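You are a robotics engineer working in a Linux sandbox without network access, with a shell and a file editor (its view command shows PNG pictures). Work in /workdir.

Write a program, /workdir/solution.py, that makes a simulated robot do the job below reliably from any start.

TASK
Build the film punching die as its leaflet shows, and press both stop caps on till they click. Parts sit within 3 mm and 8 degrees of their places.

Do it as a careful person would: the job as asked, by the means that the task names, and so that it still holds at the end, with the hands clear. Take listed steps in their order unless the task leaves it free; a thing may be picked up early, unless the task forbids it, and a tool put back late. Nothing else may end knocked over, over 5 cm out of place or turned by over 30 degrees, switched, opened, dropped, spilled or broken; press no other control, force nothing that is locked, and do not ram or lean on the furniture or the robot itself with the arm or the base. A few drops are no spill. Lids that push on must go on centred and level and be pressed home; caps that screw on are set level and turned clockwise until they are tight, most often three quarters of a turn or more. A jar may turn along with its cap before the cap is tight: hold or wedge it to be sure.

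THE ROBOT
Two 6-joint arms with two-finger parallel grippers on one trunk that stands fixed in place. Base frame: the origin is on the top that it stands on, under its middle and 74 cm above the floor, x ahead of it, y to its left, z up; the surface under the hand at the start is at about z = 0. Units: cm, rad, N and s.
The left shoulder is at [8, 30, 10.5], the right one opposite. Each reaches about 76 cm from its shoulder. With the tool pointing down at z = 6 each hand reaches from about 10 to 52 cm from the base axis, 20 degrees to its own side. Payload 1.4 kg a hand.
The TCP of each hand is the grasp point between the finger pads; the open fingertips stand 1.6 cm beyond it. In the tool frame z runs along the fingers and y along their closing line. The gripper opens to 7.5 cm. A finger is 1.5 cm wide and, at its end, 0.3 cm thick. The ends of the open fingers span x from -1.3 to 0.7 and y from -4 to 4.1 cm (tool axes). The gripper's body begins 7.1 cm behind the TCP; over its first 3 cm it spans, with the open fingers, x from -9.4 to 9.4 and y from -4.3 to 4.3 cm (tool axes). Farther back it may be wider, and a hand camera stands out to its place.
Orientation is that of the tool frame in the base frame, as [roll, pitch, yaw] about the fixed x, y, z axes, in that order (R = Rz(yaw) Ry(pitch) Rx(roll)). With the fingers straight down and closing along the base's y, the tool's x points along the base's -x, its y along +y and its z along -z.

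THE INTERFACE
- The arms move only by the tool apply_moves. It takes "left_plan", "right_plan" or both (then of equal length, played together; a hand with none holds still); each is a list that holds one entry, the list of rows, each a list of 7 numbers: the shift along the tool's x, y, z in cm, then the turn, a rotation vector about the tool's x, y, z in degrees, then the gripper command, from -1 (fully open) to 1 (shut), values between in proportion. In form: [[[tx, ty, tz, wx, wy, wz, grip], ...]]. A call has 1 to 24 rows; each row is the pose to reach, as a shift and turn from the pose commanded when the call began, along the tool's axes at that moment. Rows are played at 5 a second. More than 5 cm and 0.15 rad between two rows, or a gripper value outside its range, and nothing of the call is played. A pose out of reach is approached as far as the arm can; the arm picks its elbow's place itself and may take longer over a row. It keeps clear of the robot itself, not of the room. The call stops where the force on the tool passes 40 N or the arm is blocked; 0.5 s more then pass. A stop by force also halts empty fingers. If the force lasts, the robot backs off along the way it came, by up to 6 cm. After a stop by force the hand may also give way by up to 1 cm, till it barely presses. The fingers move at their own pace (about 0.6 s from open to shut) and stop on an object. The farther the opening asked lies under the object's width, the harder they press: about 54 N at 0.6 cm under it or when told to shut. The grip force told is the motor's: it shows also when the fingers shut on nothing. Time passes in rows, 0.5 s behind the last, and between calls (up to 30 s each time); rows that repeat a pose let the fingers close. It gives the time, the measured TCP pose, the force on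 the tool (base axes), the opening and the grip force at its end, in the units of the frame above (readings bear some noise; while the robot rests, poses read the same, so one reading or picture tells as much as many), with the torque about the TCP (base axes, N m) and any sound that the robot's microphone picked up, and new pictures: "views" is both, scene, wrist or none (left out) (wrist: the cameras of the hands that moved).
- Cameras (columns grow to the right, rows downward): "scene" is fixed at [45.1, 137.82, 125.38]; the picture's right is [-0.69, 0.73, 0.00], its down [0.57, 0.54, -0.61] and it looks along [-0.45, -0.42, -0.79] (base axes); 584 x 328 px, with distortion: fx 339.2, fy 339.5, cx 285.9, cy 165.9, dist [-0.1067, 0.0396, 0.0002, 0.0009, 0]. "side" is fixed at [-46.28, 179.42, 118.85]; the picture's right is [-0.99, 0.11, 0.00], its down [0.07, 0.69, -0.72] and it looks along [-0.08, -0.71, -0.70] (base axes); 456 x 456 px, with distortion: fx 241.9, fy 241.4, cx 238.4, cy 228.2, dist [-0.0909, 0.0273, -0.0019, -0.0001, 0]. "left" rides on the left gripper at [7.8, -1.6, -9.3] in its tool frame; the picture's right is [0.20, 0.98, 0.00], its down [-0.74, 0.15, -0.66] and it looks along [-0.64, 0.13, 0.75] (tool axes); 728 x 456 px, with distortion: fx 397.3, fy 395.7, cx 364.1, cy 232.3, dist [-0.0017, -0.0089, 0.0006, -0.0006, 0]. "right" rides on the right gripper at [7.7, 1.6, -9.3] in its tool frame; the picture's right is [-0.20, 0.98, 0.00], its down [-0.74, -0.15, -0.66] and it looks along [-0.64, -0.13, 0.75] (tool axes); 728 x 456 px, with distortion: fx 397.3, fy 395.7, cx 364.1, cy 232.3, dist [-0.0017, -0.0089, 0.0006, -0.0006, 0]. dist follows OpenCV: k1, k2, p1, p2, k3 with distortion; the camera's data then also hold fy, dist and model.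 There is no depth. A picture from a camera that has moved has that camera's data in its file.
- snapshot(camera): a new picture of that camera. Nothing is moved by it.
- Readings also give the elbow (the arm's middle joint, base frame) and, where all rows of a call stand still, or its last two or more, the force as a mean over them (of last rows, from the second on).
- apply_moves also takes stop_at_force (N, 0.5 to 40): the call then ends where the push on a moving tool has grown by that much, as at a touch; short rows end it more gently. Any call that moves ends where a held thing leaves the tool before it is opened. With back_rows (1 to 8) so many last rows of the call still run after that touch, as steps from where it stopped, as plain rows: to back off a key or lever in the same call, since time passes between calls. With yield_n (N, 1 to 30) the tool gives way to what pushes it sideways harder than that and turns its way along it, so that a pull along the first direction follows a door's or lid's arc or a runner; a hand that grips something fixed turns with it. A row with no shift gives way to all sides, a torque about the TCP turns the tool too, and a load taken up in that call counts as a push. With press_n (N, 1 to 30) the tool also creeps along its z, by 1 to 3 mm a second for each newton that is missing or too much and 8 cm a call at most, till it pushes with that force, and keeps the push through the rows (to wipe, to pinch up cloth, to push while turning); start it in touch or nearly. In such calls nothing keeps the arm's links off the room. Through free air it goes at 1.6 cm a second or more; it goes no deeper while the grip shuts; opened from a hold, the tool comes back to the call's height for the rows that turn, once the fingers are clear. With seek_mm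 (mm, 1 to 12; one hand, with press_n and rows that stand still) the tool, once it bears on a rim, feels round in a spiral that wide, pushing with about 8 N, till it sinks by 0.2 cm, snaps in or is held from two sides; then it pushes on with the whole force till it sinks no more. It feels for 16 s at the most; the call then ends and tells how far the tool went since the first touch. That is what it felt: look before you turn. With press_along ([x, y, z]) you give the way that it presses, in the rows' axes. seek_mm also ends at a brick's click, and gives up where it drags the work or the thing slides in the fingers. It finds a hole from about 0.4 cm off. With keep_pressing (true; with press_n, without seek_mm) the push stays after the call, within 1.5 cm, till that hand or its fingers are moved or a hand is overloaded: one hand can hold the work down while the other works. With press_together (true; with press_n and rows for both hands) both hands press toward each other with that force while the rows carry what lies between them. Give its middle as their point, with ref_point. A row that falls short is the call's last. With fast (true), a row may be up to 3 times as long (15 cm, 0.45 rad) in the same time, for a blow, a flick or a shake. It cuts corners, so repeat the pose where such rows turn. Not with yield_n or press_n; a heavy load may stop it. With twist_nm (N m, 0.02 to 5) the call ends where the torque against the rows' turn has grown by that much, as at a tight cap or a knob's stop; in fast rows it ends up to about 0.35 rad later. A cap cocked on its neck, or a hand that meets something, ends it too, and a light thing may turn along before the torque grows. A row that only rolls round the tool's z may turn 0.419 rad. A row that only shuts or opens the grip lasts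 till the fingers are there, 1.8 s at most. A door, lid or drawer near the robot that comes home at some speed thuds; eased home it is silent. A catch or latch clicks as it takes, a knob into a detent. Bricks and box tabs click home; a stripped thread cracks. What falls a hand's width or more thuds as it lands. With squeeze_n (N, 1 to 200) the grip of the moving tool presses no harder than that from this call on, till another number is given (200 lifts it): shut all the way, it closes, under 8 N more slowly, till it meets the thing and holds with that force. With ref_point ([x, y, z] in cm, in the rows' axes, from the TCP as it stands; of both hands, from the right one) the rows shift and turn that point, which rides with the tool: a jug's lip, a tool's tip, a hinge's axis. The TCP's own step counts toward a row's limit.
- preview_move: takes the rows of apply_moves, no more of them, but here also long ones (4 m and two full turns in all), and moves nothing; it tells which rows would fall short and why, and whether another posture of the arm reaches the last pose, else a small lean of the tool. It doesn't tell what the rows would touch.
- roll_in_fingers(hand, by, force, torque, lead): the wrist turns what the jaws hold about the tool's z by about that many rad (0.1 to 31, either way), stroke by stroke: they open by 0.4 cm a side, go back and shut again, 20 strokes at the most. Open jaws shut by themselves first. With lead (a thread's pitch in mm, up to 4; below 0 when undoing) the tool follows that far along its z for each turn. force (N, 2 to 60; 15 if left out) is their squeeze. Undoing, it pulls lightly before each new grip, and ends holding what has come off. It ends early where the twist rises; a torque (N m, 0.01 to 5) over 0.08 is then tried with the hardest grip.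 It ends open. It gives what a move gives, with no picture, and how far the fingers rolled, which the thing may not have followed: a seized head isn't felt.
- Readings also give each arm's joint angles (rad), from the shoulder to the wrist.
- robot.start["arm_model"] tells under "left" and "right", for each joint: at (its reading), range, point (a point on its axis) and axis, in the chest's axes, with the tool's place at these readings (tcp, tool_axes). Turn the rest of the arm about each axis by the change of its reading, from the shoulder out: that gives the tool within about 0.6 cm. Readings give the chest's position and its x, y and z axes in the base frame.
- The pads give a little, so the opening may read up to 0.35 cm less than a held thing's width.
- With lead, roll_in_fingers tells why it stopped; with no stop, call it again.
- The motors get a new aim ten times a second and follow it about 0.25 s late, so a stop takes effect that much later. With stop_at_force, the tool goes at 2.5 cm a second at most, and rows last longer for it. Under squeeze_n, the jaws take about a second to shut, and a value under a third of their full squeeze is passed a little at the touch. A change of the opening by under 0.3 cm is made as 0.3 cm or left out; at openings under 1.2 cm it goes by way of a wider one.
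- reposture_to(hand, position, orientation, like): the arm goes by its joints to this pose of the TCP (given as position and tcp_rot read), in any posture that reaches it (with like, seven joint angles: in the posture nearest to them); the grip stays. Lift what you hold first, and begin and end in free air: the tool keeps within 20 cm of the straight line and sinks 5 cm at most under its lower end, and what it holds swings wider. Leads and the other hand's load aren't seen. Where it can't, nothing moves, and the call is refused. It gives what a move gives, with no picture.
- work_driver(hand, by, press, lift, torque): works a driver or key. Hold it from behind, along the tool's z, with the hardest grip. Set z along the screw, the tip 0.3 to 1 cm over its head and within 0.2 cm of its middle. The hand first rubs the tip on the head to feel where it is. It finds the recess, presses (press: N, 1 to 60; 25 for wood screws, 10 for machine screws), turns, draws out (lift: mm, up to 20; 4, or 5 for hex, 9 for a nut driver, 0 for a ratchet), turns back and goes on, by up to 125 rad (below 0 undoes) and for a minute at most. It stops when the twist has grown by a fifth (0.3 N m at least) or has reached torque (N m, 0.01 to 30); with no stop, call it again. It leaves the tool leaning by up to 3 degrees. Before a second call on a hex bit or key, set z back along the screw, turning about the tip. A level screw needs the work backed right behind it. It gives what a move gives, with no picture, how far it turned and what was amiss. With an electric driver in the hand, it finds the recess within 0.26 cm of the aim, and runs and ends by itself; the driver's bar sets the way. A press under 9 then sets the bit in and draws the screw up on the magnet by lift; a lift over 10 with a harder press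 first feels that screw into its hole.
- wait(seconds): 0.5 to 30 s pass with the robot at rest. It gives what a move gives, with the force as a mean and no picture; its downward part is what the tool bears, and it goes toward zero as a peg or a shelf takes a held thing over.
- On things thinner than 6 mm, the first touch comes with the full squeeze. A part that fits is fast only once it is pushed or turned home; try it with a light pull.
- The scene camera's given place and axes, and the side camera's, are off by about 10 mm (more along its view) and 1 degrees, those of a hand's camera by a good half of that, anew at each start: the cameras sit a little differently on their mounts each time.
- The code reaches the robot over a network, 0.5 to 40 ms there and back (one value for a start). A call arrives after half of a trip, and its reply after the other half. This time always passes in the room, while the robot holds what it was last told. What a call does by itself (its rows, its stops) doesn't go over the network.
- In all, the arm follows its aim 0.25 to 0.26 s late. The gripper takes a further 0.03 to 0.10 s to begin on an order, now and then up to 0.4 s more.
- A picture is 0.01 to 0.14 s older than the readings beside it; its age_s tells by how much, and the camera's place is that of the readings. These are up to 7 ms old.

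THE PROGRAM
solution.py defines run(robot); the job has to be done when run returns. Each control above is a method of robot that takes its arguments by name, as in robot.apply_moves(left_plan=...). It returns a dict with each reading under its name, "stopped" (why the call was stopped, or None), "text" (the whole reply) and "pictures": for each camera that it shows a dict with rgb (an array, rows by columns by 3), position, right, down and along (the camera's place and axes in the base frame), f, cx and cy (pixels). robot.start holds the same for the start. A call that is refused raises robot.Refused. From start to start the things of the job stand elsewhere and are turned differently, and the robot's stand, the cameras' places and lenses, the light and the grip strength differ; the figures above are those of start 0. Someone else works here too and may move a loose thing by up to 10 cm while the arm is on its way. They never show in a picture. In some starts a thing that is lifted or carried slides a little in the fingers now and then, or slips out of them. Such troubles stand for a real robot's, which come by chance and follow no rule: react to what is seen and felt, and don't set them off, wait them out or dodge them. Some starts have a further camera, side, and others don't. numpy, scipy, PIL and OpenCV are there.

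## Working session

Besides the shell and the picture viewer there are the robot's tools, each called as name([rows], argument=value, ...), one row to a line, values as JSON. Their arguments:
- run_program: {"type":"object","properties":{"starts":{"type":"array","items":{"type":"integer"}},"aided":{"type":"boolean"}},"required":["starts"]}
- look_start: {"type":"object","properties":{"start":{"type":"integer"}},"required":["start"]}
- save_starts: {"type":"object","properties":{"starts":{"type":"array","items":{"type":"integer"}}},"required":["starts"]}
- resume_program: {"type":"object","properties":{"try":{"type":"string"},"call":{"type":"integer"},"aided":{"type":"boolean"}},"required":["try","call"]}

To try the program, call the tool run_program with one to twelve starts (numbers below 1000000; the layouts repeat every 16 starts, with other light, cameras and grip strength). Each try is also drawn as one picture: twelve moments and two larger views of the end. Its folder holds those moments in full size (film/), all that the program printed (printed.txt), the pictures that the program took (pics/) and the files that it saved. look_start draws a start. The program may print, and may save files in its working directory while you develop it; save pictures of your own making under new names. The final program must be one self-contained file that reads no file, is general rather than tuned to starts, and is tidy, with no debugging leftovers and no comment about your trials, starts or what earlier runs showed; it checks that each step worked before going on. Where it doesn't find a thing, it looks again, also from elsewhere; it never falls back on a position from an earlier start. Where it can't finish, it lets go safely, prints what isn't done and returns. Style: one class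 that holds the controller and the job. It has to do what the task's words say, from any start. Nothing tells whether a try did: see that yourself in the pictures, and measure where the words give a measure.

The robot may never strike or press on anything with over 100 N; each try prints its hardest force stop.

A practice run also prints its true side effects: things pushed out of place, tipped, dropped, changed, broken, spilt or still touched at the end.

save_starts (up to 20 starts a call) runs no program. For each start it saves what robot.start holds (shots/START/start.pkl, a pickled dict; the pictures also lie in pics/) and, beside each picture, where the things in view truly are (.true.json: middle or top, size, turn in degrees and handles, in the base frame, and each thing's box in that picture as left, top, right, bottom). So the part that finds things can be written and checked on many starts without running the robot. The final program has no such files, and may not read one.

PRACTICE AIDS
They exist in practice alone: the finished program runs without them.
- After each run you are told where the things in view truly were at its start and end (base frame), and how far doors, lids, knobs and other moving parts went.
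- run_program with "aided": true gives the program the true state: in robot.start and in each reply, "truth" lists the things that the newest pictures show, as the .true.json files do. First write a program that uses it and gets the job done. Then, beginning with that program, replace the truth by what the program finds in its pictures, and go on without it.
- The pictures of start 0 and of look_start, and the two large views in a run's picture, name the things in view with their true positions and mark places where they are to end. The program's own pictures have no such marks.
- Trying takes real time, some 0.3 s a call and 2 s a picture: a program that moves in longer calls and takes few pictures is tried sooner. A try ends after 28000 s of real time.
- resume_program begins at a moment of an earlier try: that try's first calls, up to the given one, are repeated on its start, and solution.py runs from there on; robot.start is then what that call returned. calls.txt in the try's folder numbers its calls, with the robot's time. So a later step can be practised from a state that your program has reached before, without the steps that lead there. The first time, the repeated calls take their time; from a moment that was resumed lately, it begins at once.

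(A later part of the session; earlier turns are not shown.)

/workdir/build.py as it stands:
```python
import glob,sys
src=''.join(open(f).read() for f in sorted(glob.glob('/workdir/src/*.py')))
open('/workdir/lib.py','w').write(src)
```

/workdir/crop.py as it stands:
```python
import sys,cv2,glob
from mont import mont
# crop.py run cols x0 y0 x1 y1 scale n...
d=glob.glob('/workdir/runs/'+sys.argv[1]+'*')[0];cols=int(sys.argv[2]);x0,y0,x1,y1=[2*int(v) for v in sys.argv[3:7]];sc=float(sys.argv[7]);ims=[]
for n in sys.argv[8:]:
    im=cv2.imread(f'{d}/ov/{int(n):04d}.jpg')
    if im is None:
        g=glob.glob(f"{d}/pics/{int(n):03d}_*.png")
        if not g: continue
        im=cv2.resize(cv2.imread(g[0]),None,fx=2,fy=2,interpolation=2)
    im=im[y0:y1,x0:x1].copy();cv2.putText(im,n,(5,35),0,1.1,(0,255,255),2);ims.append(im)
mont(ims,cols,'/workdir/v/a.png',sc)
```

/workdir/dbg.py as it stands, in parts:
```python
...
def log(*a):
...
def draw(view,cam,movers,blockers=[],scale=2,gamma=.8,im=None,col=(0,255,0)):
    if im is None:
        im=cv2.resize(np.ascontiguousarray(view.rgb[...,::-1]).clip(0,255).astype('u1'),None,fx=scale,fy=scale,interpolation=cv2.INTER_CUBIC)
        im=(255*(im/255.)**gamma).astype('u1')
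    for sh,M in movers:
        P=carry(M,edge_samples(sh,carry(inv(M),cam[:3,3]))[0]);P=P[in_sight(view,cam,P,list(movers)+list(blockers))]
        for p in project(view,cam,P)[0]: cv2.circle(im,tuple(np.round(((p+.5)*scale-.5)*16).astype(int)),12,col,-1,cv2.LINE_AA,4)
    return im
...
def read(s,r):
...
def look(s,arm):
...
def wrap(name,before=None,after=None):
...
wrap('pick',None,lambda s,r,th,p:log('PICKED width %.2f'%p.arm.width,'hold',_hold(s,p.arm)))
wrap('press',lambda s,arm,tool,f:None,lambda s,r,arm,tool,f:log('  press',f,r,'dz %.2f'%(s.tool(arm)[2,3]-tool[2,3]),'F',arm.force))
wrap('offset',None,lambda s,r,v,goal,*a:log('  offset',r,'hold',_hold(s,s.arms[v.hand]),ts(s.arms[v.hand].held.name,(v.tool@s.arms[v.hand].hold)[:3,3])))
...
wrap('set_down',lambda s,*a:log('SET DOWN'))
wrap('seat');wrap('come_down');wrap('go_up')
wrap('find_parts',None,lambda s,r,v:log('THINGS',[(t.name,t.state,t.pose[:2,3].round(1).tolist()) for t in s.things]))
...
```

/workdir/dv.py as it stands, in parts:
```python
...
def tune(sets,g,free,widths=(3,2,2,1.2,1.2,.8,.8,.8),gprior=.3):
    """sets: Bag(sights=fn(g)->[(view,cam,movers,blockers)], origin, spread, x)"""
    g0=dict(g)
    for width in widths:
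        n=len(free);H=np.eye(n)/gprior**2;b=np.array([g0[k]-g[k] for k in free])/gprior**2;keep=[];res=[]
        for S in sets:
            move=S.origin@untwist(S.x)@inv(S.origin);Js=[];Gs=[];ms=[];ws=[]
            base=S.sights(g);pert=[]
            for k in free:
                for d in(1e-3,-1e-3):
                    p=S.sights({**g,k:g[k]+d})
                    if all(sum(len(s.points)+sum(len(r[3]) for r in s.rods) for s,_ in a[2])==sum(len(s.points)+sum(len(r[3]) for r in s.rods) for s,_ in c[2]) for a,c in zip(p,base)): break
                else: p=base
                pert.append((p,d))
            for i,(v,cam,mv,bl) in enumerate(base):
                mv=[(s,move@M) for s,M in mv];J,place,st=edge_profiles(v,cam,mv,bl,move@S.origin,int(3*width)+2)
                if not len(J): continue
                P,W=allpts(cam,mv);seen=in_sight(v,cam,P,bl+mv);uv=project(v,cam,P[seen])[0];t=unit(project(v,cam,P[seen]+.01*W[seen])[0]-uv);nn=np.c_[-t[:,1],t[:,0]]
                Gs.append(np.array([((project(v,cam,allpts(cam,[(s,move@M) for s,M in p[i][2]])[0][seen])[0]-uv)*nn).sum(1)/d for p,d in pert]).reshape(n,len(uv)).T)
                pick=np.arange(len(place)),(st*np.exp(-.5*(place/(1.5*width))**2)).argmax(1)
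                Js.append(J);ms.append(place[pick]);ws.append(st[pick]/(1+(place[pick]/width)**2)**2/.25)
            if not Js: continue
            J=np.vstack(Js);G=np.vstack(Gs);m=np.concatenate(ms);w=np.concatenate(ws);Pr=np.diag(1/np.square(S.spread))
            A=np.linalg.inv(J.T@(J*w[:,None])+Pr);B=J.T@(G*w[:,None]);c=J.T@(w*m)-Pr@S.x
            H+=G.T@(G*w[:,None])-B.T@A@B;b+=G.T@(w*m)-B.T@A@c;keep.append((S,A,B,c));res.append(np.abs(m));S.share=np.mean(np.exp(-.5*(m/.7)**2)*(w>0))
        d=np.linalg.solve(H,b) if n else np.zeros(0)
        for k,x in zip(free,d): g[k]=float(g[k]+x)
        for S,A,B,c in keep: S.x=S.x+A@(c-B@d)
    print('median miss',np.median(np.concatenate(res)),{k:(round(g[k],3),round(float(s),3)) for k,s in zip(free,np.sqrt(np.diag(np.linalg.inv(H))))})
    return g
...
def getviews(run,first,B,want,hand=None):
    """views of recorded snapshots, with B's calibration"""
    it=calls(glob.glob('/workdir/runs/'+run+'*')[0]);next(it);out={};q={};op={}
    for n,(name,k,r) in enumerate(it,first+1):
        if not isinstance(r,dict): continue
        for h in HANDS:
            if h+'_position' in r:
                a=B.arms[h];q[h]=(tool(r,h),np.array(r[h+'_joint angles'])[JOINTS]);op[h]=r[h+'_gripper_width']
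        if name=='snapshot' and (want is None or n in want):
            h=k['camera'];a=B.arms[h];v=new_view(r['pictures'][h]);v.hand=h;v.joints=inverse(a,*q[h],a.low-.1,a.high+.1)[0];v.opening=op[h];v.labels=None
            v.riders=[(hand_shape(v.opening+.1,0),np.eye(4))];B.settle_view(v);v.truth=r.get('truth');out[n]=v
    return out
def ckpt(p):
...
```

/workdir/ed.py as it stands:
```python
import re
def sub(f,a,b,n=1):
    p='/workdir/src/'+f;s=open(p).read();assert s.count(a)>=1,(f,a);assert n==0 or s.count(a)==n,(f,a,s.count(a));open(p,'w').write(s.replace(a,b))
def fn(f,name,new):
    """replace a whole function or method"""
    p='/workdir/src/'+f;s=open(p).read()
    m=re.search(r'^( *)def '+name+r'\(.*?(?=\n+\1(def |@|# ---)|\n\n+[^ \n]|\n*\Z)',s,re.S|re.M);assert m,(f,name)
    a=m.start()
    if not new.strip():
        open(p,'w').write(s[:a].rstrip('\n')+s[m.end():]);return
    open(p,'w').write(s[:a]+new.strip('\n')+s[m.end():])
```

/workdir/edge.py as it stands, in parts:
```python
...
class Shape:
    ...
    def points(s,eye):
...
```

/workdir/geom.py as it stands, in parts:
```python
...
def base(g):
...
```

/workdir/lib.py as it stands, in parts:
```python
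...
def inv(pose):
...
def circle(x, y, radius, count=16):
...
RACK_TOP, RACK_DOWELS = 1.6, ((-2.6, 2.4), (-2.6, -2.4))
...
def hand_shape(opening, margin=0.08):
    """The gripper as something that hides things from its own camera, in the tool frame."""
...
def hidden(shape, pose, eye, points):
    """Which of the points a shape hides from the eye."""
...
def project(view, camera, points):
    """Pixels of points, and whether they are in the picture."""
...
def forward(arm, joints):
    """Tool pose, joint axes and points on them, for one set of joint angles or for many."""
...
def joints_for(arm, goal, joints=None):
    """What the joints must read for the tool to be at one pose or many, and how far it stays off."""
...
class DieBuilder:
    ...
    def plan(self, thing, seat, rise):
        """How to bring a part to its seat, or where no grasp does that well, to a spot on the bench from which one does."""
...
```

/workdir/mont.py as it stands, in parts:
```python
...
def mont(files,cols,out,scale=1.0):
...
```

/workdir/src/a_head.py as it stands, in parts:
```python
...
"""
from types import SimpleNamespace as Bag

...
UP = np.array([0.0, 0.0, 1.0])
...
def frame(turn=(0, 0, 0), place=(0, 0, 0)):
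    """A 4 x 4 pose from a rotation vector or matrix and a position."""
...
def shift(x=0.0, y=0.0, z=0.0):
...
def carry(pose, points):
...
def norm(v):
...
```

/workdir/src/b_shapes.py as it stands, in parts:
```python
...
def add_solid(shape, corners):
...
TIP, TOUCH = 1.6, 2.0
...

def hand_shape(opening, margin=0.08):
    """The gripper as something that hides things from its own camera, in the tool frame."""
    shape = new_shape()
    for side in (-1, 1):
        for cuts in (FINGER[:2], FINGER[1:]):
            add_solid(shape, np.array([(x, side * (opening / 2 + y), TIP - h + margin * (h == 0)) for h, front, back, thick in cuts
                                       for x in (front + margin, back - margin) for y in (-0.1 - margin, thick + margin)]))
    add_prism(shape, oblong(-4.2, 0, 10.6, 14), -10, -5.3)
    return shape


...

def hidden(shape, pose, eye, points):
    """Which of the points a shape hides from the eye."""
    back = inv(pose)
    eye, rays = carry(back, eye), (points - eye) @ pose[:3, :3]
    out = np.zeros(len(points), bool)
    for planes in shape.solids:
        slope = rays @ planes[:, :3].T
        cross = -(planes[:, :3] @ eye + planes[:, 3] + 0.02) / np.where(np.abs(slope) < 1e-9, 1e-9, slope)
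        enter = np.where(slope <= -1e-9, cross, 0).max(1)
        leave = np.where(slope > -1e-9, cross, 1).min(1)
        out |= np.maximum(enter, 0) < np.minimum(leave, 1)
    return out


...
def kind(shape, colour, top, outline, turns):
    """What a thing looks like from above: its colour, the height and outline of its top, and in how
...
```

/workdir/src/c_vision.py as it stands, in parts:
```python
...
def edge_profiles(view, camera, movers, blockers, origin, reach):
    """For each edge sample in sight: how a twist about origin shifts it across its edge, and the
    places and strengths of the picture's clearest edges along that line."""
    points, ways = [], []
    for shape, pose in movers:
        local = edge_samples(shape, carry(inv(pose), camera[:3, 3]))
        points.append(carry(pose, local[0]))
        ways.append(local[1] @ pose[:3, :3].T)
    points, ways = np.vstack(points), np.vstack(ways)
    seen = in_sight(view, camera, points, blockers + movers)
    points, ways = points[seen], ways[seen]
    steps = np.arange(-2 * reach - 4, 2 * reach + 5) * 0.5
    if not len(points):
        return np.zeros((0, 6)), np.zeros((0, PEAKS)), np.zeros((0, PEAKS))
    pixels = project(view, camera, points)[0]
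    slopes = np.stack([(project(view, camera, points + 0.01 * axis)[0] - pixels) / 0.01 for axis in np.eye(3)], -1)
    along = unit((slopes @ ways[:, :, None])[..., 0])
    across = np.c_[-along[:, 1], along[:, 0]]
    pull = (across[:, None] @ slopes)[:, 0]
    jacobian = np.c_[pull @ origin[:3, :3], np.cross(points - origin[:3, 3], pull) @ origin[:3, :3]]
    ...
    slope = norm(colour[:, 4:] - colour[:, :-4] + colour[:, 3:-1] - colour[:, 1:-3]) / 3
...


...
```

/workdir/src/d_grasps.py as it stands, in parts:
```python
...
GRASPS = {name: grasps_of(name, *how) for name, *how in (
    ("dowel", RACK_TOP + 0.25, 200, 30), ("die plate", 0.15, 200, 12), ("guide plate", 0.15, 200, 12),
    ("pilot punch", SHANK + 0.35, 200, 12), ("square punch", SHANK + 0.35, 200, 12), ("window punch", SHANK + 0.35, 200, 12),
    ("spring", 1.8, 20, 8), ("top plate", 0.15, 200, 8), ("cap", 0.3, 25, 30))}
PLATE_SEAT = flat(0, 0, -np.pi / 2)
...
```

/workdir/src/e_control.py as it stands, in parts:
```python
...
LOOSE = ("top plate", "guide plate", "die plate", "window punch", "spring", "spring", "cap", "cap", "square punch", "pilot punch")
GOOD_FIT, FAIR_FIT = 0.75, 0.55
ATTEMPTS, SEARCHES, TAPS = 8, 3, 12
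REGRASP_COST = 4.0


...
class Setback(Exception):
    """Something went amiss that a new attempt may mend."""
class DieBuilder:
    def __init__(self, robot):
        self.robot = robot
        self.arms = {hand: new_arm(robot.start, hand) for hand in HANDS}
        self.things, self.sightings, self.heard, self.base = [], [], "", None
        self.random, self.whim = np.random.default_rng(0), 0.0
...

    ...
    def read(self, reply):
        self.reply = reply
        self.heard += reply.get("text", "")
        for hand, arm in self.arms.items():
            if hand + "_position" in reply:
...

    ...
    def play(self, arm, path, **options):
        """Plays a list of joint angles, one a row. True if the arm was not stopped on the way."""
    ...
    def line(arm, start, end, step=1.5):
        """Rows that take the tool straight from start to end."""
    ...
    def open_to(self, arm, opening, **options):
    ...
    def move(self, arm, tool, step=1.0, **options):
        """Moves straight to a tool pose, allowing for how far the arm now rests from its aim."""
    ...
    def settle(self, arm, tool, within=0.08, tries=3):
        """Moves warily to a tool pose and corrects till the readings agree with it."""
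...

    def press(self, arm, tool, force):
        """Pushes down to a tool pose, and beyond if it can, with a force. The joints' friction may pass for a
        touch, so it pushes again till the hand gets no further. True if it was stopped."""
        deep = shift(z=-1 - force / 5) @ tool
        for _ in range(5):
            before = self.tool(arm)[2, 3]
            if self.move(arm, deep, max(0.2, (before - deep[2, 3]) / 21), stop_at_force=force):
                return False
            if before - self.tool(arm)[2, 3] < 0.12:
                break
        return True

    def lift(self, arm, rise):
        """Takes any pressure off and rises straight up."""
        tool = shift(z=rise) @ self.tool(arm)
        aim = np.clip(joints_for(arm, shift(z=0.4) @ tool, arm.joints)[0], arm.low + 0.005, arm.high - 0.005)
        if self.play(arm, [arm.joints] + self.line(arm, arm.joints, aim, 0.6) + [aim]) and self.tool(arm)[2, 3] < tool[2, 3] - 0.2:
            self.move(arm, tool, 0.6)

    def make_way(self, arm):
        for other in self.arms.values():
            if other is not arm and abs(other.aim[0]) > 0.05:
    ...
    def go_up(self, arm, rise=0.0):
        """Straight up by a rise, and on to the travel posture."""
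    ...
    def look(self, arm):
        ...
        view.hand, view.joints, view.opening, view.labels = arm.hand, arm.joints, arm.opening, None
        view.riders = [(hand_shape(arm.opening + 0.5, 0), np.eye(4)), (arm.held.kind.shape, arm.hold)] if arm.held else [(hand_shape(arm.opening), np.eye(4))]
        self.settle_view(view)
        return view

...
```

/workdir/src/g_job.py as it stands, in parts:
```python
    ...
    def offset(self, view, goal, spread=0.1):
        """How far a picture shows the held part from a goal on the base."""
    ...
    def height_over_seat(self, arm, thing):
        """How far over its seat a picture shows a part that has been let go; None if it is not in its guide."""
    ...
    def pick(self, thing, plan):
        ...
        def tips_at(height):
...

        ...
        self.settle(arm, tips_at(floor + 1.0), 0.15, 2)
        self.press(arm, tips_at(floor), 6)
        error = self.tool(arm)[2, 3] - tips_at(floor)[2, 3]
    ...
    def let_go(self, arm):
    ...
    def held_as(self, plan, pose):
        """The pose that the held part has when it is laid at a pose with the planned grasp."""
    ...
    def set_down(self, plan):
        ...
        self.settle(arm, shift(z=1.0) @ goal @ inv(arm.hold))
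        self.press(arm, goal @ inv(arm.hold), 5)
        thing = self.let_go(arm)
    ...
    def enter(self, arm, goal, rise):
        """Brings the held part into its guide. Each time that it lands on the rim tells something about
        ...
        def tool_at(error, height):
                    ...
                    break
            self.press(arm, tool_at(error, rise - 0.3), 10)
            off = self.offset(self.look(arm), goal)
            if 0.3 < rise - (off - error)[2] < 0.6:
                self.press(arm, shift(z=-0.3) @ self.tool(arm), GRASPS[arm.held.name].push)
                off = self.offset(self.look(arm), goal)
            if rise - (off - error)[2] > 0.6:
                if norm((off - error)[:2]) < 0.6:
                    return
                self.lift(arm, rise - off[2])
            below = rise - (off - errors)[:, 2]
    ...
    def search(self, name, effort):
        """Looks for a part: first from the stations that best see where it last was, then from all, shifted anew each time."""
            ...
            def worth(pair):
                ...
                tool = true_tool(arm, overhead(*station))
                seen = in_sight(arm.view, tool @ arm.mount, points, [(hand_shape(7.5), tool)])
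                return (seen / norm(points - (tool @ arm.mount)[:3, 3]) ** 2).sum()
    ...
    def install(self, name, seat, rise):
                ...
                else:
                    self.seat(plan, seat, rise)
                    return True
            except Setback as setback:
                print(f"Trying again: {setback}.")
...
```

View /workdir/v/a.png

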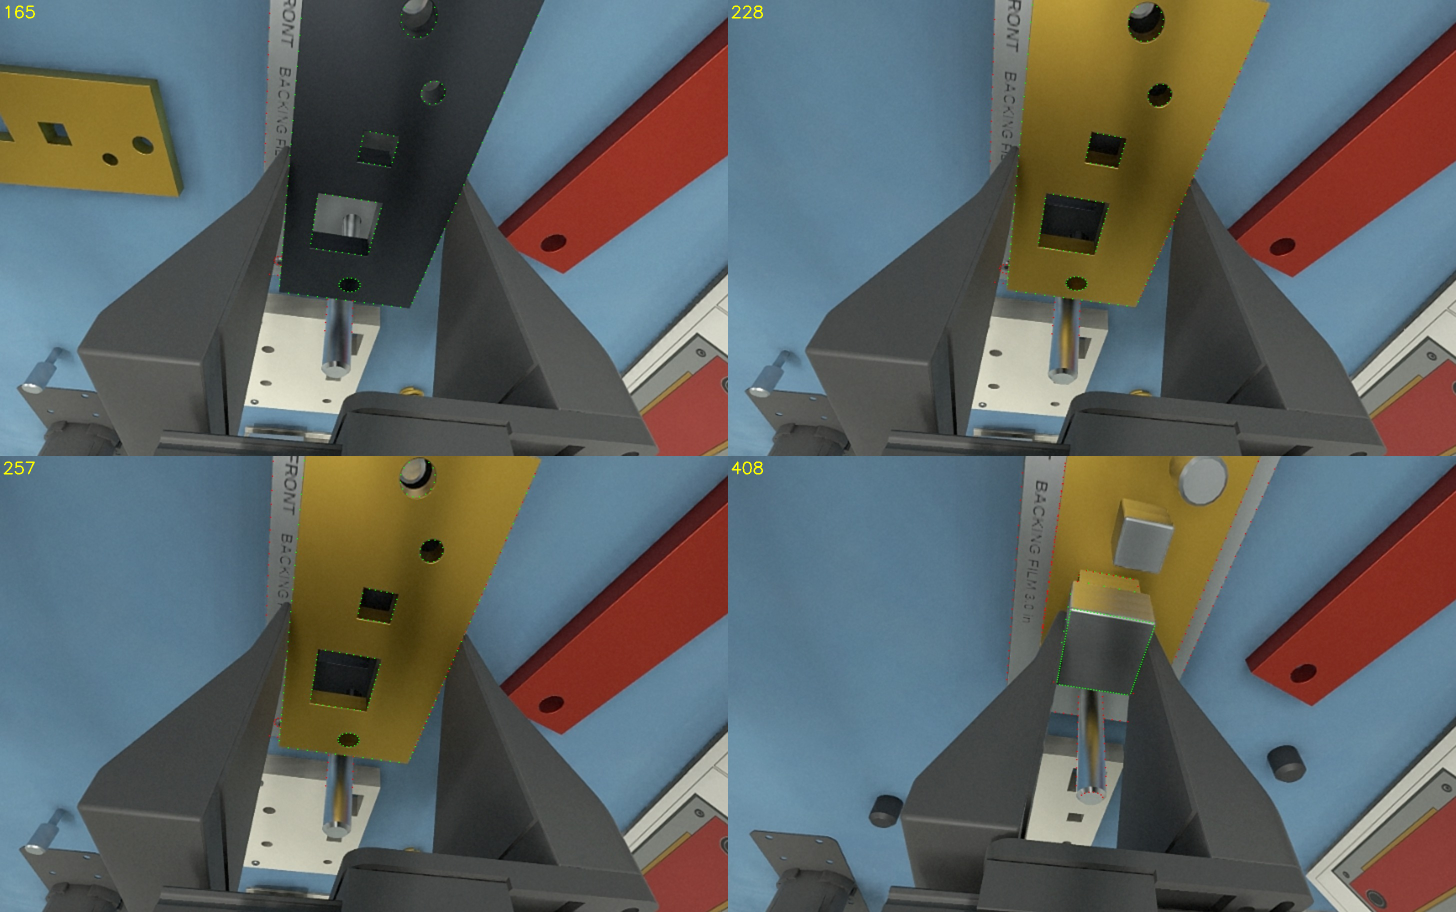

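```bash
cd /workdir && python3 crop.py 020 2 230 0 500 456 1.0 241 244
```

```text
(no output)
```

View /workdir/v/a.png

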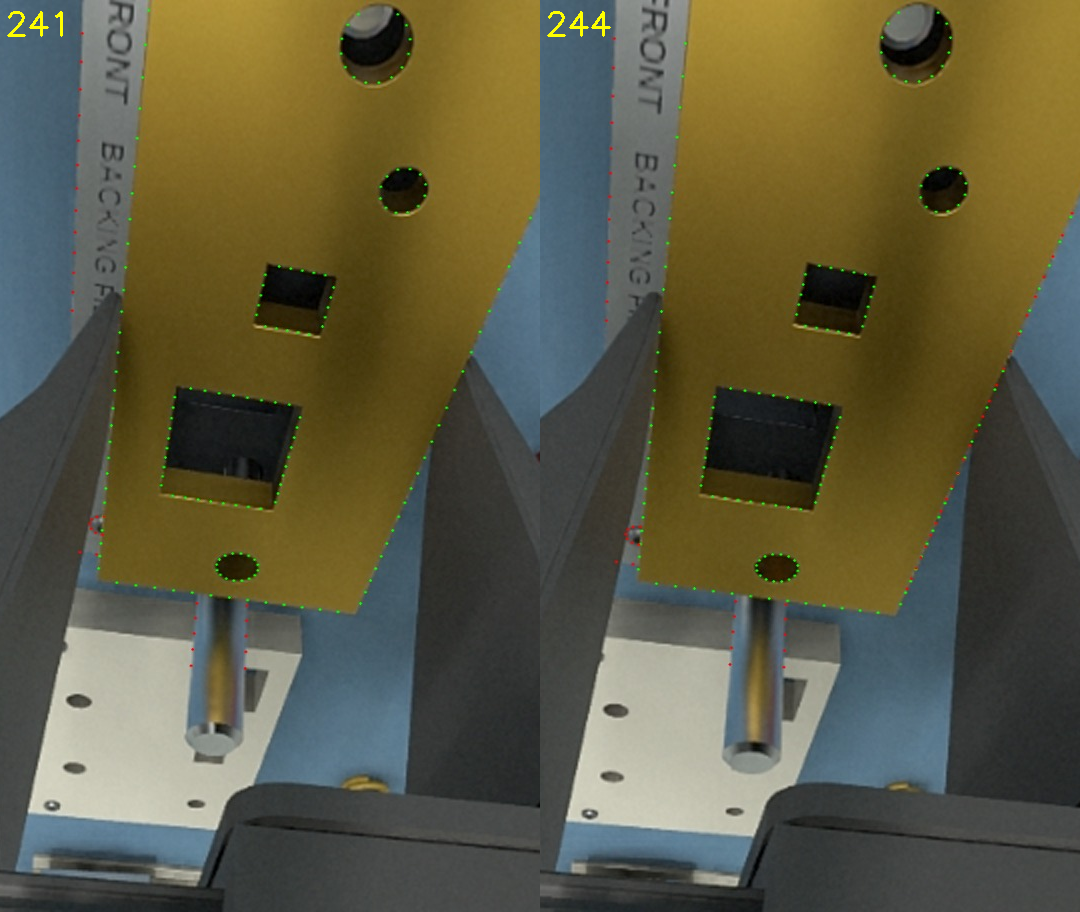

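```bash
cd /workdir && cat > t.py <<'EOF'
from dv import *
B=ckpt('runs/020_start1/ck_11.pkl')
V=getviews('020',0,B,None)
ims=[]
for h,op in (('left',0),('left',.67),('left',2.55),('left',5.59),('left',7.5),('right',1.91)):
    g=[v for v in V.values() if v.hand==h and abs(v.opening-op)<.1];v=g[0]
    im=np.median([x.rgb for x in g[:9]],0)[...,::-1].clip(0,255).astype('u1').copy();im=(255*(im/255)**.6).astype('u1')
    r,c=np.mgrid[0:456,0:728];rays=25*np.c_[c.ravel(),r.ravel(),np.ones(r.size)]@np.linalg.inv(v.lens).T
    m=hidden(hand_shape(op),inv(B.arms[h].mount),np.zeros(3),rays).reshape(r.shape).astype('u1')
    cv2.drawContours(im,cv2.findContours(m,cv2.RETR_LIST,cv2.CHAIN_APPROX_NONE)[0],-1,(0,0,255),1)
    for z in (-6,-6.5):
        P=np.array([(1.1,y,z) for y in np.linspace(-7,7,29)])
        for p in project(v,B.arms[h].mount,P)[0]: cv2.circle(im,tuple(p.astype(int)),2,(0,255,0),-1)
    ims.append(im[130:])
mont(ims,2,'v/a.png',1)
EOF
python3 t.py
```

```text
(no output)
```

View /workdir/v/a.png

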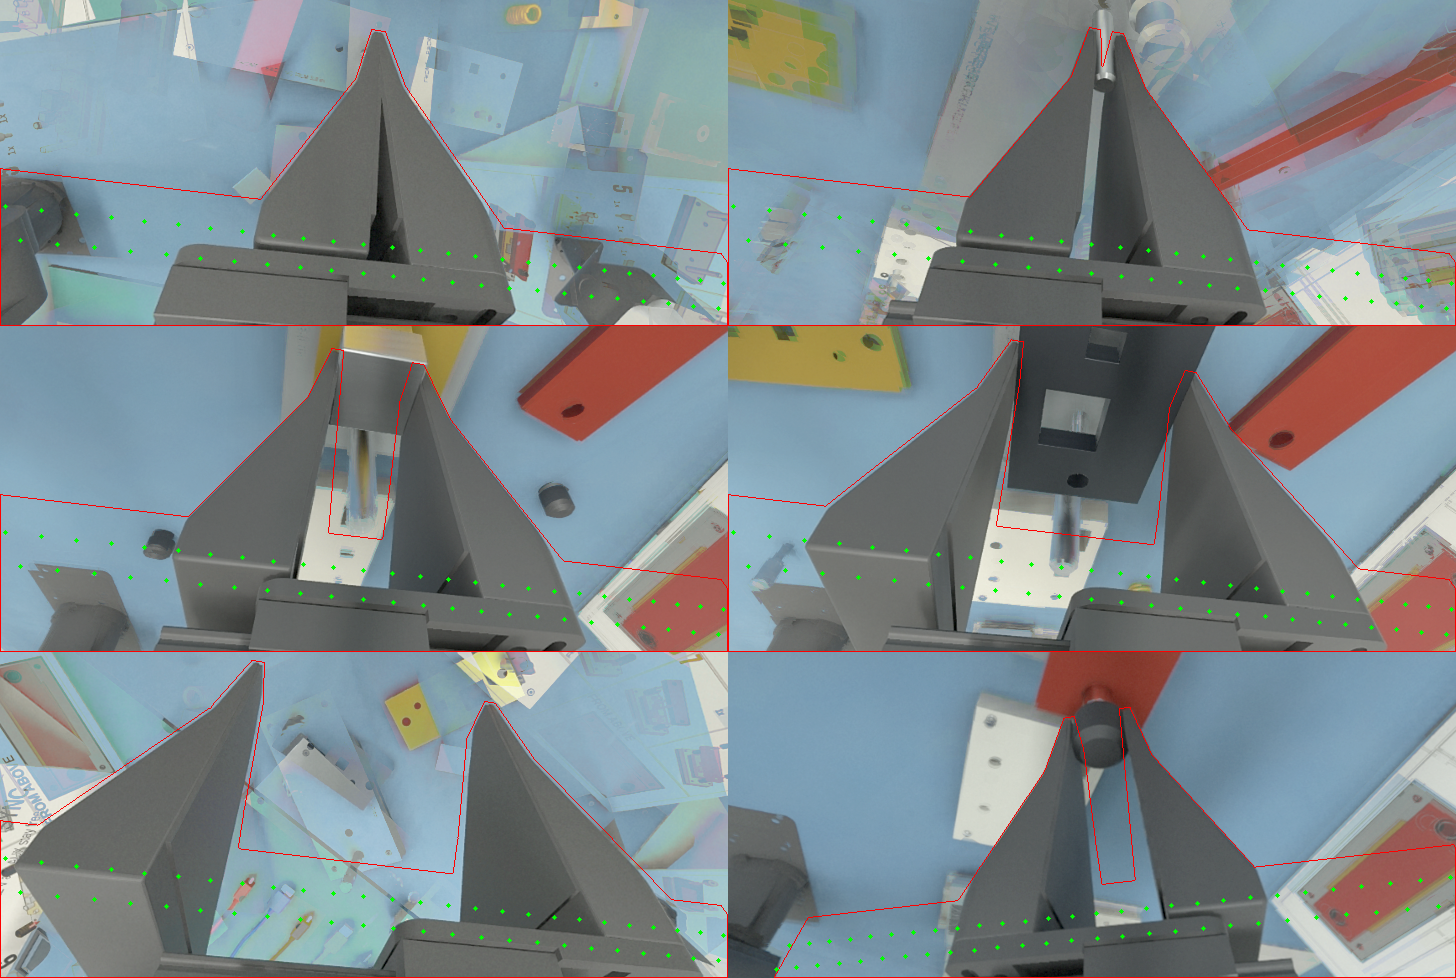

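```bash
cd /workdir && cp -r src src_old2 && python3 - <<'EOF'
from ed import *
sub('b_shapes.py','-10, -5.3)','-10, -6.1)')
sub('b_shapes.py','def hand_shape(opening, margin=0.08):','def hand_shape(opening):')
sub('b_shapes.py','''            add_solid(shape, np.array([(x, side * (opening / 2 + y), TIP - h + margin * (h == 0)) for h, front, back, thick in cuts
                                       for x in (front + margin, back - margin) for y in (-0.1 - margin, thick + margin)]))''',
'''            add_solid(shape, np.array([(x, side * (opening / 2 + y), TIP - h) for h, front, back, thick in cuts
                                       for x in (front, back) for y in (-0.1, thick)]))''')
sub('b_shapes.py','''def hidden(shape, pose, eye, points):
    """Which of the points a shape hides from the eye."""''','''def hidden(shape, pose, eye, points, margin=0.06):
    """Which of the points a shape, grown by a margin, hides from the eye."""''')
sub('b_shapes.py','planes[:, 3] + 0.02)','planes[:, 3] - margin)')
fn('c_vision.py','in_sight','''
def in_sight(view, camera, points, blockers, owners=()):
    """Which points a camera sees past the blockers and past the shapes that the points belong to."""
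    seen = project(view, camera, points)[1]
    for shapes, margin in ((blockers, 0.06), (owners, -0.02)):
        for shape, pose in shapes:
            seen[seen] = ~hidden(shape, pose, camera[:3, 3], points[seen], margin)
    return seen
''')
sub('c_vision.py','in_sight(view, camera, points, blockers + movers)','in_sight(view, camera, points, blockers, movers)')
sub('e_control.py','''        view.riders = [(hand_shape(arm.opening + 0.5, 0), np.eye(4)), (arm.held.kind.shape, arm.hold)] if arm.held else [(hand_shape(arm.opening), np.eye(4))]
''','''        view.riders = [(hand_shape(arm.opening + 0.6 * bool(arm.held)), np.eye(4))] + ([(arm.held.kind.shape, arm.hold)] if arm.held else [])
''')
fn('e_control.py','press','''
    def press(self, arm, tool, force):
        """Pushes down to a tool pose with a force. The joints' friction may pass for a touch, so it pushes
        again till the hand gets no further, and somewhat harder while the hand stays short of the pose."""
        most = min(force + 10, MOST_FORCE)
        for _ in range(6):
            before, deep = self.tool(arm)[2, 3], shift(z=-1 - force / 4) @ tool
            if self.move(arm, deep, max(0.2, (before - deep[2, 3]) / 21), stop_at_force=force):
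                break
            if before - self.tool(arm)[2, 3] < 0.12:
                if self.tool(arm)[2, 3] < tool[2, 3] + 0.35 or force >= most:
                    break
                force = min(force + 5, most)
        self.relax(arm)

    def relax(self, arm):
        """Takes off the pressure that is left where the aim lies far beyond the hand."""
        if norm(np.subtract(*forward(arm, np.array([arm.aim, arm.joints]))[0][:, :3, 3])) > 1.5:
            self.play(arm, self.line(arm, arm.aim, arm.joints))
''')
fn('e_control.py','lift','''
    def lift(self, arm, rise):
        """Rises straight up."""
        tool = shift(z=rise) @ self.tool(arm)
        aim = np.clip(joints_for(arm, shift(z=0.4) @ tool, arm.joints)[0], arm.low + 0.005, arm.high - 0.005)
        path = self.line(arm, arm.aim, arm.joints) + self.line(arm, arm.joints, aim, 0.6) + [aim]
        if self.play(arm, path) and self.tool(arm)[2, 3] < tool[2, 3] - 0.2:
            self.move(arm, tool, 0.6)
''')
sub('d_grasps.py','REGRASP_COST = 4.0','REGRASP_COST = 4.0\nMOST_FORCE = 39')
sub('d_grasps.py','("cap", 0.3, 25, 30)','("cap", 0.3, 40, 20)')
sub('d_grasps.py','("spring", 1.8, 20, 8), ("top plate", 0.15, 200, 8)','("spring", 1.8, 20, 10), ("top plate", 0.15, 200, 10)')
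sub('e_control.py','''        self.heard += reply.get("text", "")
''','''        for sound in re.findall(r"snap|click|pop", " ".join(re.findall(r"heard.*", reply.get("text", "")))):
            self.clicked = sound != "pop"
''')
sub('e_control.py','self.things, self.sightings, self.heard, self.base = [], [], "", None','self.things, self.sightings, self.clicked, self.base = [], [], False, None')
sub('a_head.py','from types import','import re\nfrom types import')
sub('g_job.py','self.press(arm, tips_at(floor), 6)','self.press(arm, tips_at(floor), 9)')
sub('g_job.py','self.press(arm, goal @ inv(arm.hold), 5)','self.press(arm, goal @ inv(arm.hold), 8)')
sub('g_job.py','self.press(arm, tool_at(error, rise - 0.3), 10)','self.press(arm, tool_at(error, rise - 0.1), 10)')
fn('g_job.py','seat','''
    def tamp(self, arm, thing):
        """Presses a part that has been let go home with the shut fingertips."""
        top = carry(thing.pose, UP * thing.kind.shape.corners[:, 2].max())
        tool = frame(self.tool(arm)[:3, :3], top) @ shift(z=-TOUCH)
        self.settle(arm, shift(z=1.5) @ tool, 0.15, 2)
        self.open_to(arm, 0)
        self.settle(arm, shift(z=0.8) @ tool)
        self.press(arm, tool, MOST_FORCE if thing.name in TIGHT else 15)
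        self.lift(arm, 1.5)
        self.open_to(arm, 4)

    def seat(self, plan, seat, rise):
        """Puts the held part on its seat, and sees (for a cap: also hears) that it is home."""
        arm, thing, grasps = plan.arm, plan.arm.held, GRASPS[plan.arm.held.name]
        goal, thing.seat, self.clicked = self.held_as(plan, seat), seat, False

        def is_home(height):
            return self.clicked if thing.name == "cap" else height < 0.25

        height = self.enter(arm, goal, rise)
        if height > 1.5:
            self.move(arm, self.base.pose @ goal @ shift(z=0.7) @ inv(arm.hold), 0.4, stop_at_force=15)
        for force in (grasps.push, 30, MOST_FORCE) if thing.name in TIGHT else (grasps.push,):
            self.press(arm, self.base.pose @ goal @ inv(arm.hold), force)
            if is_home(self.offset(self.look(arm), goal)[2]):
                break
        self.let_go(arm)
        self.lift(arm, max(thing.kind.top + 0.6 - grasps.height, 1.5))
        height = self.height_over_seat(arm, thing)
        for _ in range(3 * (thing.name != "spring")):
            if height is not None and not is_home(height):
                self.tamp(arm, thing)
                height = self.height_over_seat(arm, thing)
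        self.go_up(arm, rise)
        if height is None:
            raise Setback(f"the {thing.name} is not on its seat")
        return is_home(height)
''')
sub('g_job.py','''                if norm((off - error)[:2]) < 0.6:
                    return
''','''                if norm((off - error)[:2]) < 0.6:
                    return off[2]
''')
sub('g_job.py','''                    self.seat(plan, seat, rise)
                    return True
''','''                    return self.seat(plan, seat, rise)
''')
sub('d_grasps.py','GOOD_FIT, FAIR_FIT','TIGHT = ("dowel", "cap")\nGOOD_FIT, FAIR_FIT')
s=open('dbg.py').read()
s=s.replace("P=P[in_sight(view,cam,P,list(movers)+list(blockers))]","P=P[in_sight(view,cam,P,blockers,movers)]").replace("wrap('seat')","wrap('tamp',lambda s,*a:log('TAMP'));wrap('seat')").replace("log('  press',f,r,","log('  press',f,")
open('dbg.py','w').write(s)
s=open('dv.py').read()
s=s.replace("P=P[in_sight(view,cam,P,list(movers)+list(blockers))]","P=P[in_sight(view,cam,P,blockers,movers)]").replace("hand_shape(v.opening+.1,0)","hand_shape(v.opening+.1)").replace("in_sight(v,cam,P,bl+mv)","in_sight(v,cam,P,bl,mv)")
open('dv.py','w').write(s)
EOF
python3 build.py && python3 t2.py 2>&1 | tail -32 | cut -c1-200
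```

```text
   window punch [(1.84, [39.0, -18.0]), (1.31, [12.0, 37.0]), (1.14, [50.0, -7.0]), (1.08, [26.0, -35.0]), (1.06, [23.0, -35.0])]
   spring [(1.49, [19.0, -12.0]), (1.48, [13.0, -2.0]), (0.77, [22.0, 18.0])]
   cap [(1.6, [13.0, -23.0]), (1.49, [50.0, -23.0])]
   square punch [(1.71, [53.0, -21.0]), (1.04, [23.0, 9.0]), (1.01, [29.0, -15.0]), (0.99, [11.0, 36.0]), (0.9, [3.0, 2.0])]
   pilot punch [(1.69, [46.0, -14.0]), (1.27, [53.0, -21.0]), (1.04, [30.0, -54.0]), (0.99, [23.0, -55.0]), (0.86, [29.0, -15.0])]
014_start7 5.866312265396118 5.184972524642944
top plate [41.68  2.9 ] red top plate 1.13; guide plate [16.61 20.86] brass guide plate 1.09; rack [ 25.29 -20.45] steel dowel 2.4; window punch [ 39.04 -18.36] window punch 1.29; square punch [ 53.16
   window punch [(1.83, [39.0, 53.0]), (1.12, [24.0, -4.0]), (1.07, [51.0, 22.0]), (1.06, [51.0, 31.0]), (1.06, [26.0, 6.0])]
   spring [(1.51, [18.0, 9.0]), (1.4, [13.0, 27.0]), (0.7, [14.0, 29.0])]
   cap [(1.42, [48.0, 13.0]), (1.42, [39.0, 11.0])]
   square punch [(1.81, [18.0, 19.0]), (1.13, [25.0, -27.0]), (1.03, [32.0, -26.0]), (1.0, [30.0, 50.0]), (0.96, [23.0, 50.0])]
   pilot punch [(1.73, [35.0, 15.0]), (1.08, [18.0, 19.0]), (0.93, [38.0, 52.0]), (0.88, [30.0, 26.0]), (0.86, [1.0, 4.0])]
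014_start0 6.459961652755737 6.580044269561768
top plate [40.07 29.82] red top plate 0.89; die plate [32.91 64.46] black die plate 1.37; guide plate [ 9.23 52.17] brass guide plate 1.17; window punch [39.34 53.  ] window punch 1.19; square punch [
   window punch [(1.73, [37.0, 20.0]), (1.11, [51.0, 24.0]), (1.11, [24.0, -13.0]), (0.92, [8.0, 66.0]), (0.92, [51.0, 34.0])]
   spring [(1.42, [47.0, 25.0]), (1.4, [43.0, 3.0]), (0.71, [42.0, 2.0])]
   cap [(1.58, [16.0, 11.0]), (1.51, [42.0, 22.0]), (0.71, [25.0, -35.0])]
   square punch [(1.72, [14.0, 29.0]), (1.09, [32.0, -35.0]), (1.07, [9.0, 1.0]), (1.06, [25.0, -36.0]), (1.06, [29.0, 17.0])]
   pilot punch [(1.67, [9.0, 1.0]), (1.11, [14.0, 29.0]), (1.01, [30.0, 16.0]), (0.96, [32.0, -35.0]), (0.9, [32.0, -30.0])]
015_start2 6.787715196609497 6.99264669418335
top plate [37.36 34.  ] red top plate 1.45; guide plate [14.27 46.99] brass guide plate 1.56; die plate [34.61 56.49] black die plate 2.0; window punch [37.47 20.34] window punch 1.25; square punch [1
Traceback (most recent call last):
  File "<stdin>", line 54, in <module>
  File "/workdir/ed.py", line 3, in sub
    p='/workdir/src/'+f;s=open(p).read();assert s.count(a)>=1,(f,a);assert n==0 or s.count(a)==n,(f,a,s.count(a));open(p,'w').write(s.replace(a,b))
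                                                ^^^^^^^^^^^^^
AssertionError: ('d_grasps.py', 'REGRASP_COST = 4.0')
```

```bash
cd /workdir && python3 - <<'EOF'
from ed import *
sub('e_control.py','REGRASP_COST = 4.0','REGRASP_COST = 4.0\nMOST_FORCE = 39')
sub('d_grasps.py','("cap", 0.3, 25, 30)','("cap", 0.3, 40, 20)')
sub('d_grasps.py','("dowel", RACK_TOP + 0.25, 200, 30)','("dowel", RACK_TOP + 0.25, 200, 20)')
sub('d_grasps.py','("spring", 1.8, 20, 8), ("top plate", 0.15, 200, 8)','("spring", 1.8, 20, 10), ("top plate", 0.15, 200, 10)')
sub('e_control.py','''        self.heard += reply.get("text", "")
''','''        for sound in re.findall(r"snap|click|pop", " ".join(re.findall(r"heard.*", reply.get("text", "")))):
            self.clicked = sound != "pop"
''')
sub('e_control.py','self.things, self.sightings, self.heard, self.base = [], [], "", None','self.things, self.sightings, self.clicked, self.base = [], [], False, None')
sub('a_head.py','from types import','import re\nfrom types import')
sub('g_job.py','self.press(arm, tips_at(floor), 6)','self.press(arm, tips_at(floor), 9)')
sub('g_job.py','self.press(arm, goal @ inv(arm.hold), 5)','self.press(arm, goal @ inv(arm.hold), 8)')
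sub('g_job.py','self.press(arm, tool_at(error, rise - 0.3), 10)','self.press(arm, tool_at(error, rise - 0.1), 10)')
fn('g_job.py','seat','''
    def tamp(self, arm, thing):
        """Presses a part that has been let go home with the shut fingertips."""
        top = carry(thing.pose, UP * thing.kind.shape.corners[:, 2].max())
        tool = frame(self.tool(arm)[:3, :3], top) @ shift(z=-TOUCH)
        self.settle(arm, shift(z=1.5) @ tool, 0.15, 2)
        self.open_to(arm, 0)
        self.settle(arm, shift(z=0.8) @ tool)
        self.press(arm, tool, MOST_FORCE if thing.name in TIGHT else 15)
        self.lift(arm, 1.5)
        self.open_to(arm, 4)

    def seat(self, plan, seat, rise):
        """Puts the held part on its seat, and sees (for a cap: also hears) that it is home."""
        arm, thing, grasps = plan.arm, plan.arm.held, GRASPS[plan.arm.held.name]
        goal, thing.seat, self.clicked = self.held_as(plan, seat), seat, False

        def is_home(height):
            return self.clicked if thing.name == "cap" else height < 0.25

        height = self.enter(arm, goal, rise)
        if height > 1.5:
            self.move(arm, self.base.pose @ goal @ shift(z=0.7) @ inv(arm.hold), 0.4, stop_at_force=15)
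        for force in (grasps.push, 30, MOST_FORCE) if thing.name in TIGHT else (grasps.push,):
            self.press(arm, self.base.pose @ goal @ inv(arm.hold), force)
            if is_home(self.offset(self.look(arm), goal)[2]):
                break
        self.let_go(arm)
        self.lift(arm, max(thing.kind.top + 0.6 - grasps.height, 1.5))
        height = self.height_over_seat(arm, thing)
        for _ in range(3 * (thing.name != "spring")):
            if height is not None and not is_home(height):
                self.tamp(arm, thing)
                height = self.height_over_seat(arm, thing)
        self.go_up(arm, rise)
        if height is None:
            raise Setback(f"the {thing.name} is not on its seat")
        return is_home(height)
''')
sub('g_job.py','''                if norm((off - error)[:2]) < 0.6:
                    return
''','''                if norm((off - error)[:2]) < 0.6:
                    return off[2]
''')
sub('g_job.py','''                    self.seat(plan, seat, rise)
                    return True
''','''                    return self.seat(plan, seat, rise)
''')
sub('g_job.py','''                self.press(arm, shift(z=-0.3) @ self.tool(arm), GRASPS[arm.held.name].push)''','''                self.press(arm, shift(z=-0.6) @ self.tool(arm), GRASPS[arm.held.name].push)''')
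sub('e_control.py','GOOD_FIT, FAIR_FIT =','TIGHT = ("dowel", "cap")\nGOOD_FIT, FAIR_FIT =')
s=open('dbg.py').read()
s=s.replace("P=P[in_sight(view,cam,P,list(movers)+list(blockers))]","P=P[in_sight(view,cam,P,blockers,movers)]").replace("wrap('seat')","wrap('tamp',lambda s,*a:log('TAMP'));wrap('seat')").replace("log('  press',f,r,","log('  press',f,")
open('dbg.py','w').write(s)
s=open('dv.py').read()
s=s.replace("P=P[in_sight(view,cam,P,list(movers)+list(blockers))]","P=P[in_sight(view,cam,P,blockers,movers)]").replace("hand_shape(v.opening+.1,0)","hand_shape(v.opening+.1)").replace("in_sight(v,cam,P,bl+mv)","in_sight(v,cam,P,bl,mv)")
open('dv.py','w').write(s)
EOF
python3 build.py && python3 t2.py 2>&1 | grep -E "spring \[\(|cap \[\(|punch \[\(" | cut -c1-120
cat > sm.py <<'EOF'
"""summary of runs: sm.py RUN"""
import sys,glob,re
for d in sorted(glob.glob('/workdir/runs/'+sys.argv[1]+'*'),key=lambda d:int(d.split('start')[1])):
    try: L=open(d+'/log.txt').read().split('\n')
    except OSError: continue
    out=[];cur=''
    for l in L:
        n=l.split(']')[0][1:]
        if ' STEP ' in l: out.append(cur);cur=l.split()[2]+':';taps=0
        elif ' PLAN ' in l: cur+=('L' if ' left ' in l else 'R' if ' right ' in l else '?')+('s' if 'STAGE' in l else '')+('p%s'%m[1] if (m:=re.search(r'pitch (-?0\.[1-9])',l)) else '');taps=0
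        elif 'press 9 ' in l: cur+='(%s)'%re.search(r'dz (\S+)',l)[1].replace('0.','.')
        elif 'press 10 ' in l: taps+=1
        elif 'ENTERED' in l: cur+='t%d'%taps
        elif ' HEIGHT ' in l: cur+='h'+re.search(r'HEIGHT \D+ (None|\S+)',l)[1].replace('0.','.') if 'None' not in l else 'hNONE'
        elif 'SETBACK' in l: cur+=' <%s %s> '%(n,l.split('SETBACK the ')[-1])
        elif re.search('SEARCH|TAMP|PUT ASIDE|RAISE',l): cur+=' '+l.split()[1]+'@'+n+' '
        elif '>> ' in l and not re.search(r': force$|heard: snap$',l): cur+=' {%s %s} '%(n,l.split('>> ')[1][:70])
        elif ' END ' in l: cur+=' '+l
    print(d.split('/')[-1],' '.join(out+[cur]))
EOF
```

```text
   window punch [(1.84, [39.0, -18.0]), (1.31, [12.0, 37.0]), (1.14, [50.0, -7.0]), (1.08, [26.0, -35.0]), (1.06, [23.0,
   spring [(1.49, [19.0, -12.0]), (1.48, [13.0, -2.0]), (0.77, [22.0, 18.0])]
   cap [(1.6, [13.0, -23.0]), (1.49, [50.0, -23.0])]
   square punch [(1.71, [53.0, -21.0]), (1.04, [23.0, 9.0]), (1.01, [29.0, -15.0]), (0.99, [11.0, 36.0]), (0.9, [3.0, 2.
   pilot punch [(1.69, [46.0, -14.0]), (1.27, [53.0, -21.0]), (1.04, [30.0, -54.0]), (0.99, [23.0, -55.0]), (0.86, [29.0
   window punch [(1.83, [39.0, 53.0]), (1.12, [24.0, -4.0]), (1.07, [51.0, 22.0]), (1.06, [51.0, 31.0]), (1.06, [26.0, 6
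   spring [(1.51, [18.0, 9.0]), (1.4, [13.0, 27.0]), (0.7, [14.0, 29.0])]
   cap [(1.42, [48.0, 13.0]), (1.42, [39.0, 11.0])]
   square punch [(1.81, [18.0, 19.0]), (1.13, [25.0, -27.0]), (1.03, [32.0, -26.0]), (1.0, [30.0, 50.0]), (0.96, [23.0, 
   pilot punch [(1.73, [35.0, 15.0]), (1.08, [18.0, 19.0]), (0.93, [38.0, 52.0]), (0.88, [30.0, 26.0]), (0.86, [1.0, 4.0
   window punch [(1.73, [37.0, 20.0]), (1.11, [51.0, 24.0]), (1.11, [24.0, -13.0]), (0.92, [8.0, 66.0]), (0.92, [51.0, 3
   spring [(1.42, [47.0, 25.0]), (1.4, [43.0, 3.0]), (0.71, [42.0, 2.0])]
   cap [(1.58, [16.0, 11.0]), (1.51, [42.0, 22.0]), (0.71, [25.0, -35.0])]
   square punch [(1.72, [14.0, 29.0]), (1.09, [32.0, -35.0]), (1.07, [9.0, 1.0]), (1.06, [25.0, -36.0]), (1.06, [29.0, 1
   pilot punch [(1.67, [9.0, 1.0]), (1.11, [14.0, 29.0]), (1.01, [30.0, 16.0]), (0.96, [32.0, -35.0]), (0.9, [32.0, -30.
```

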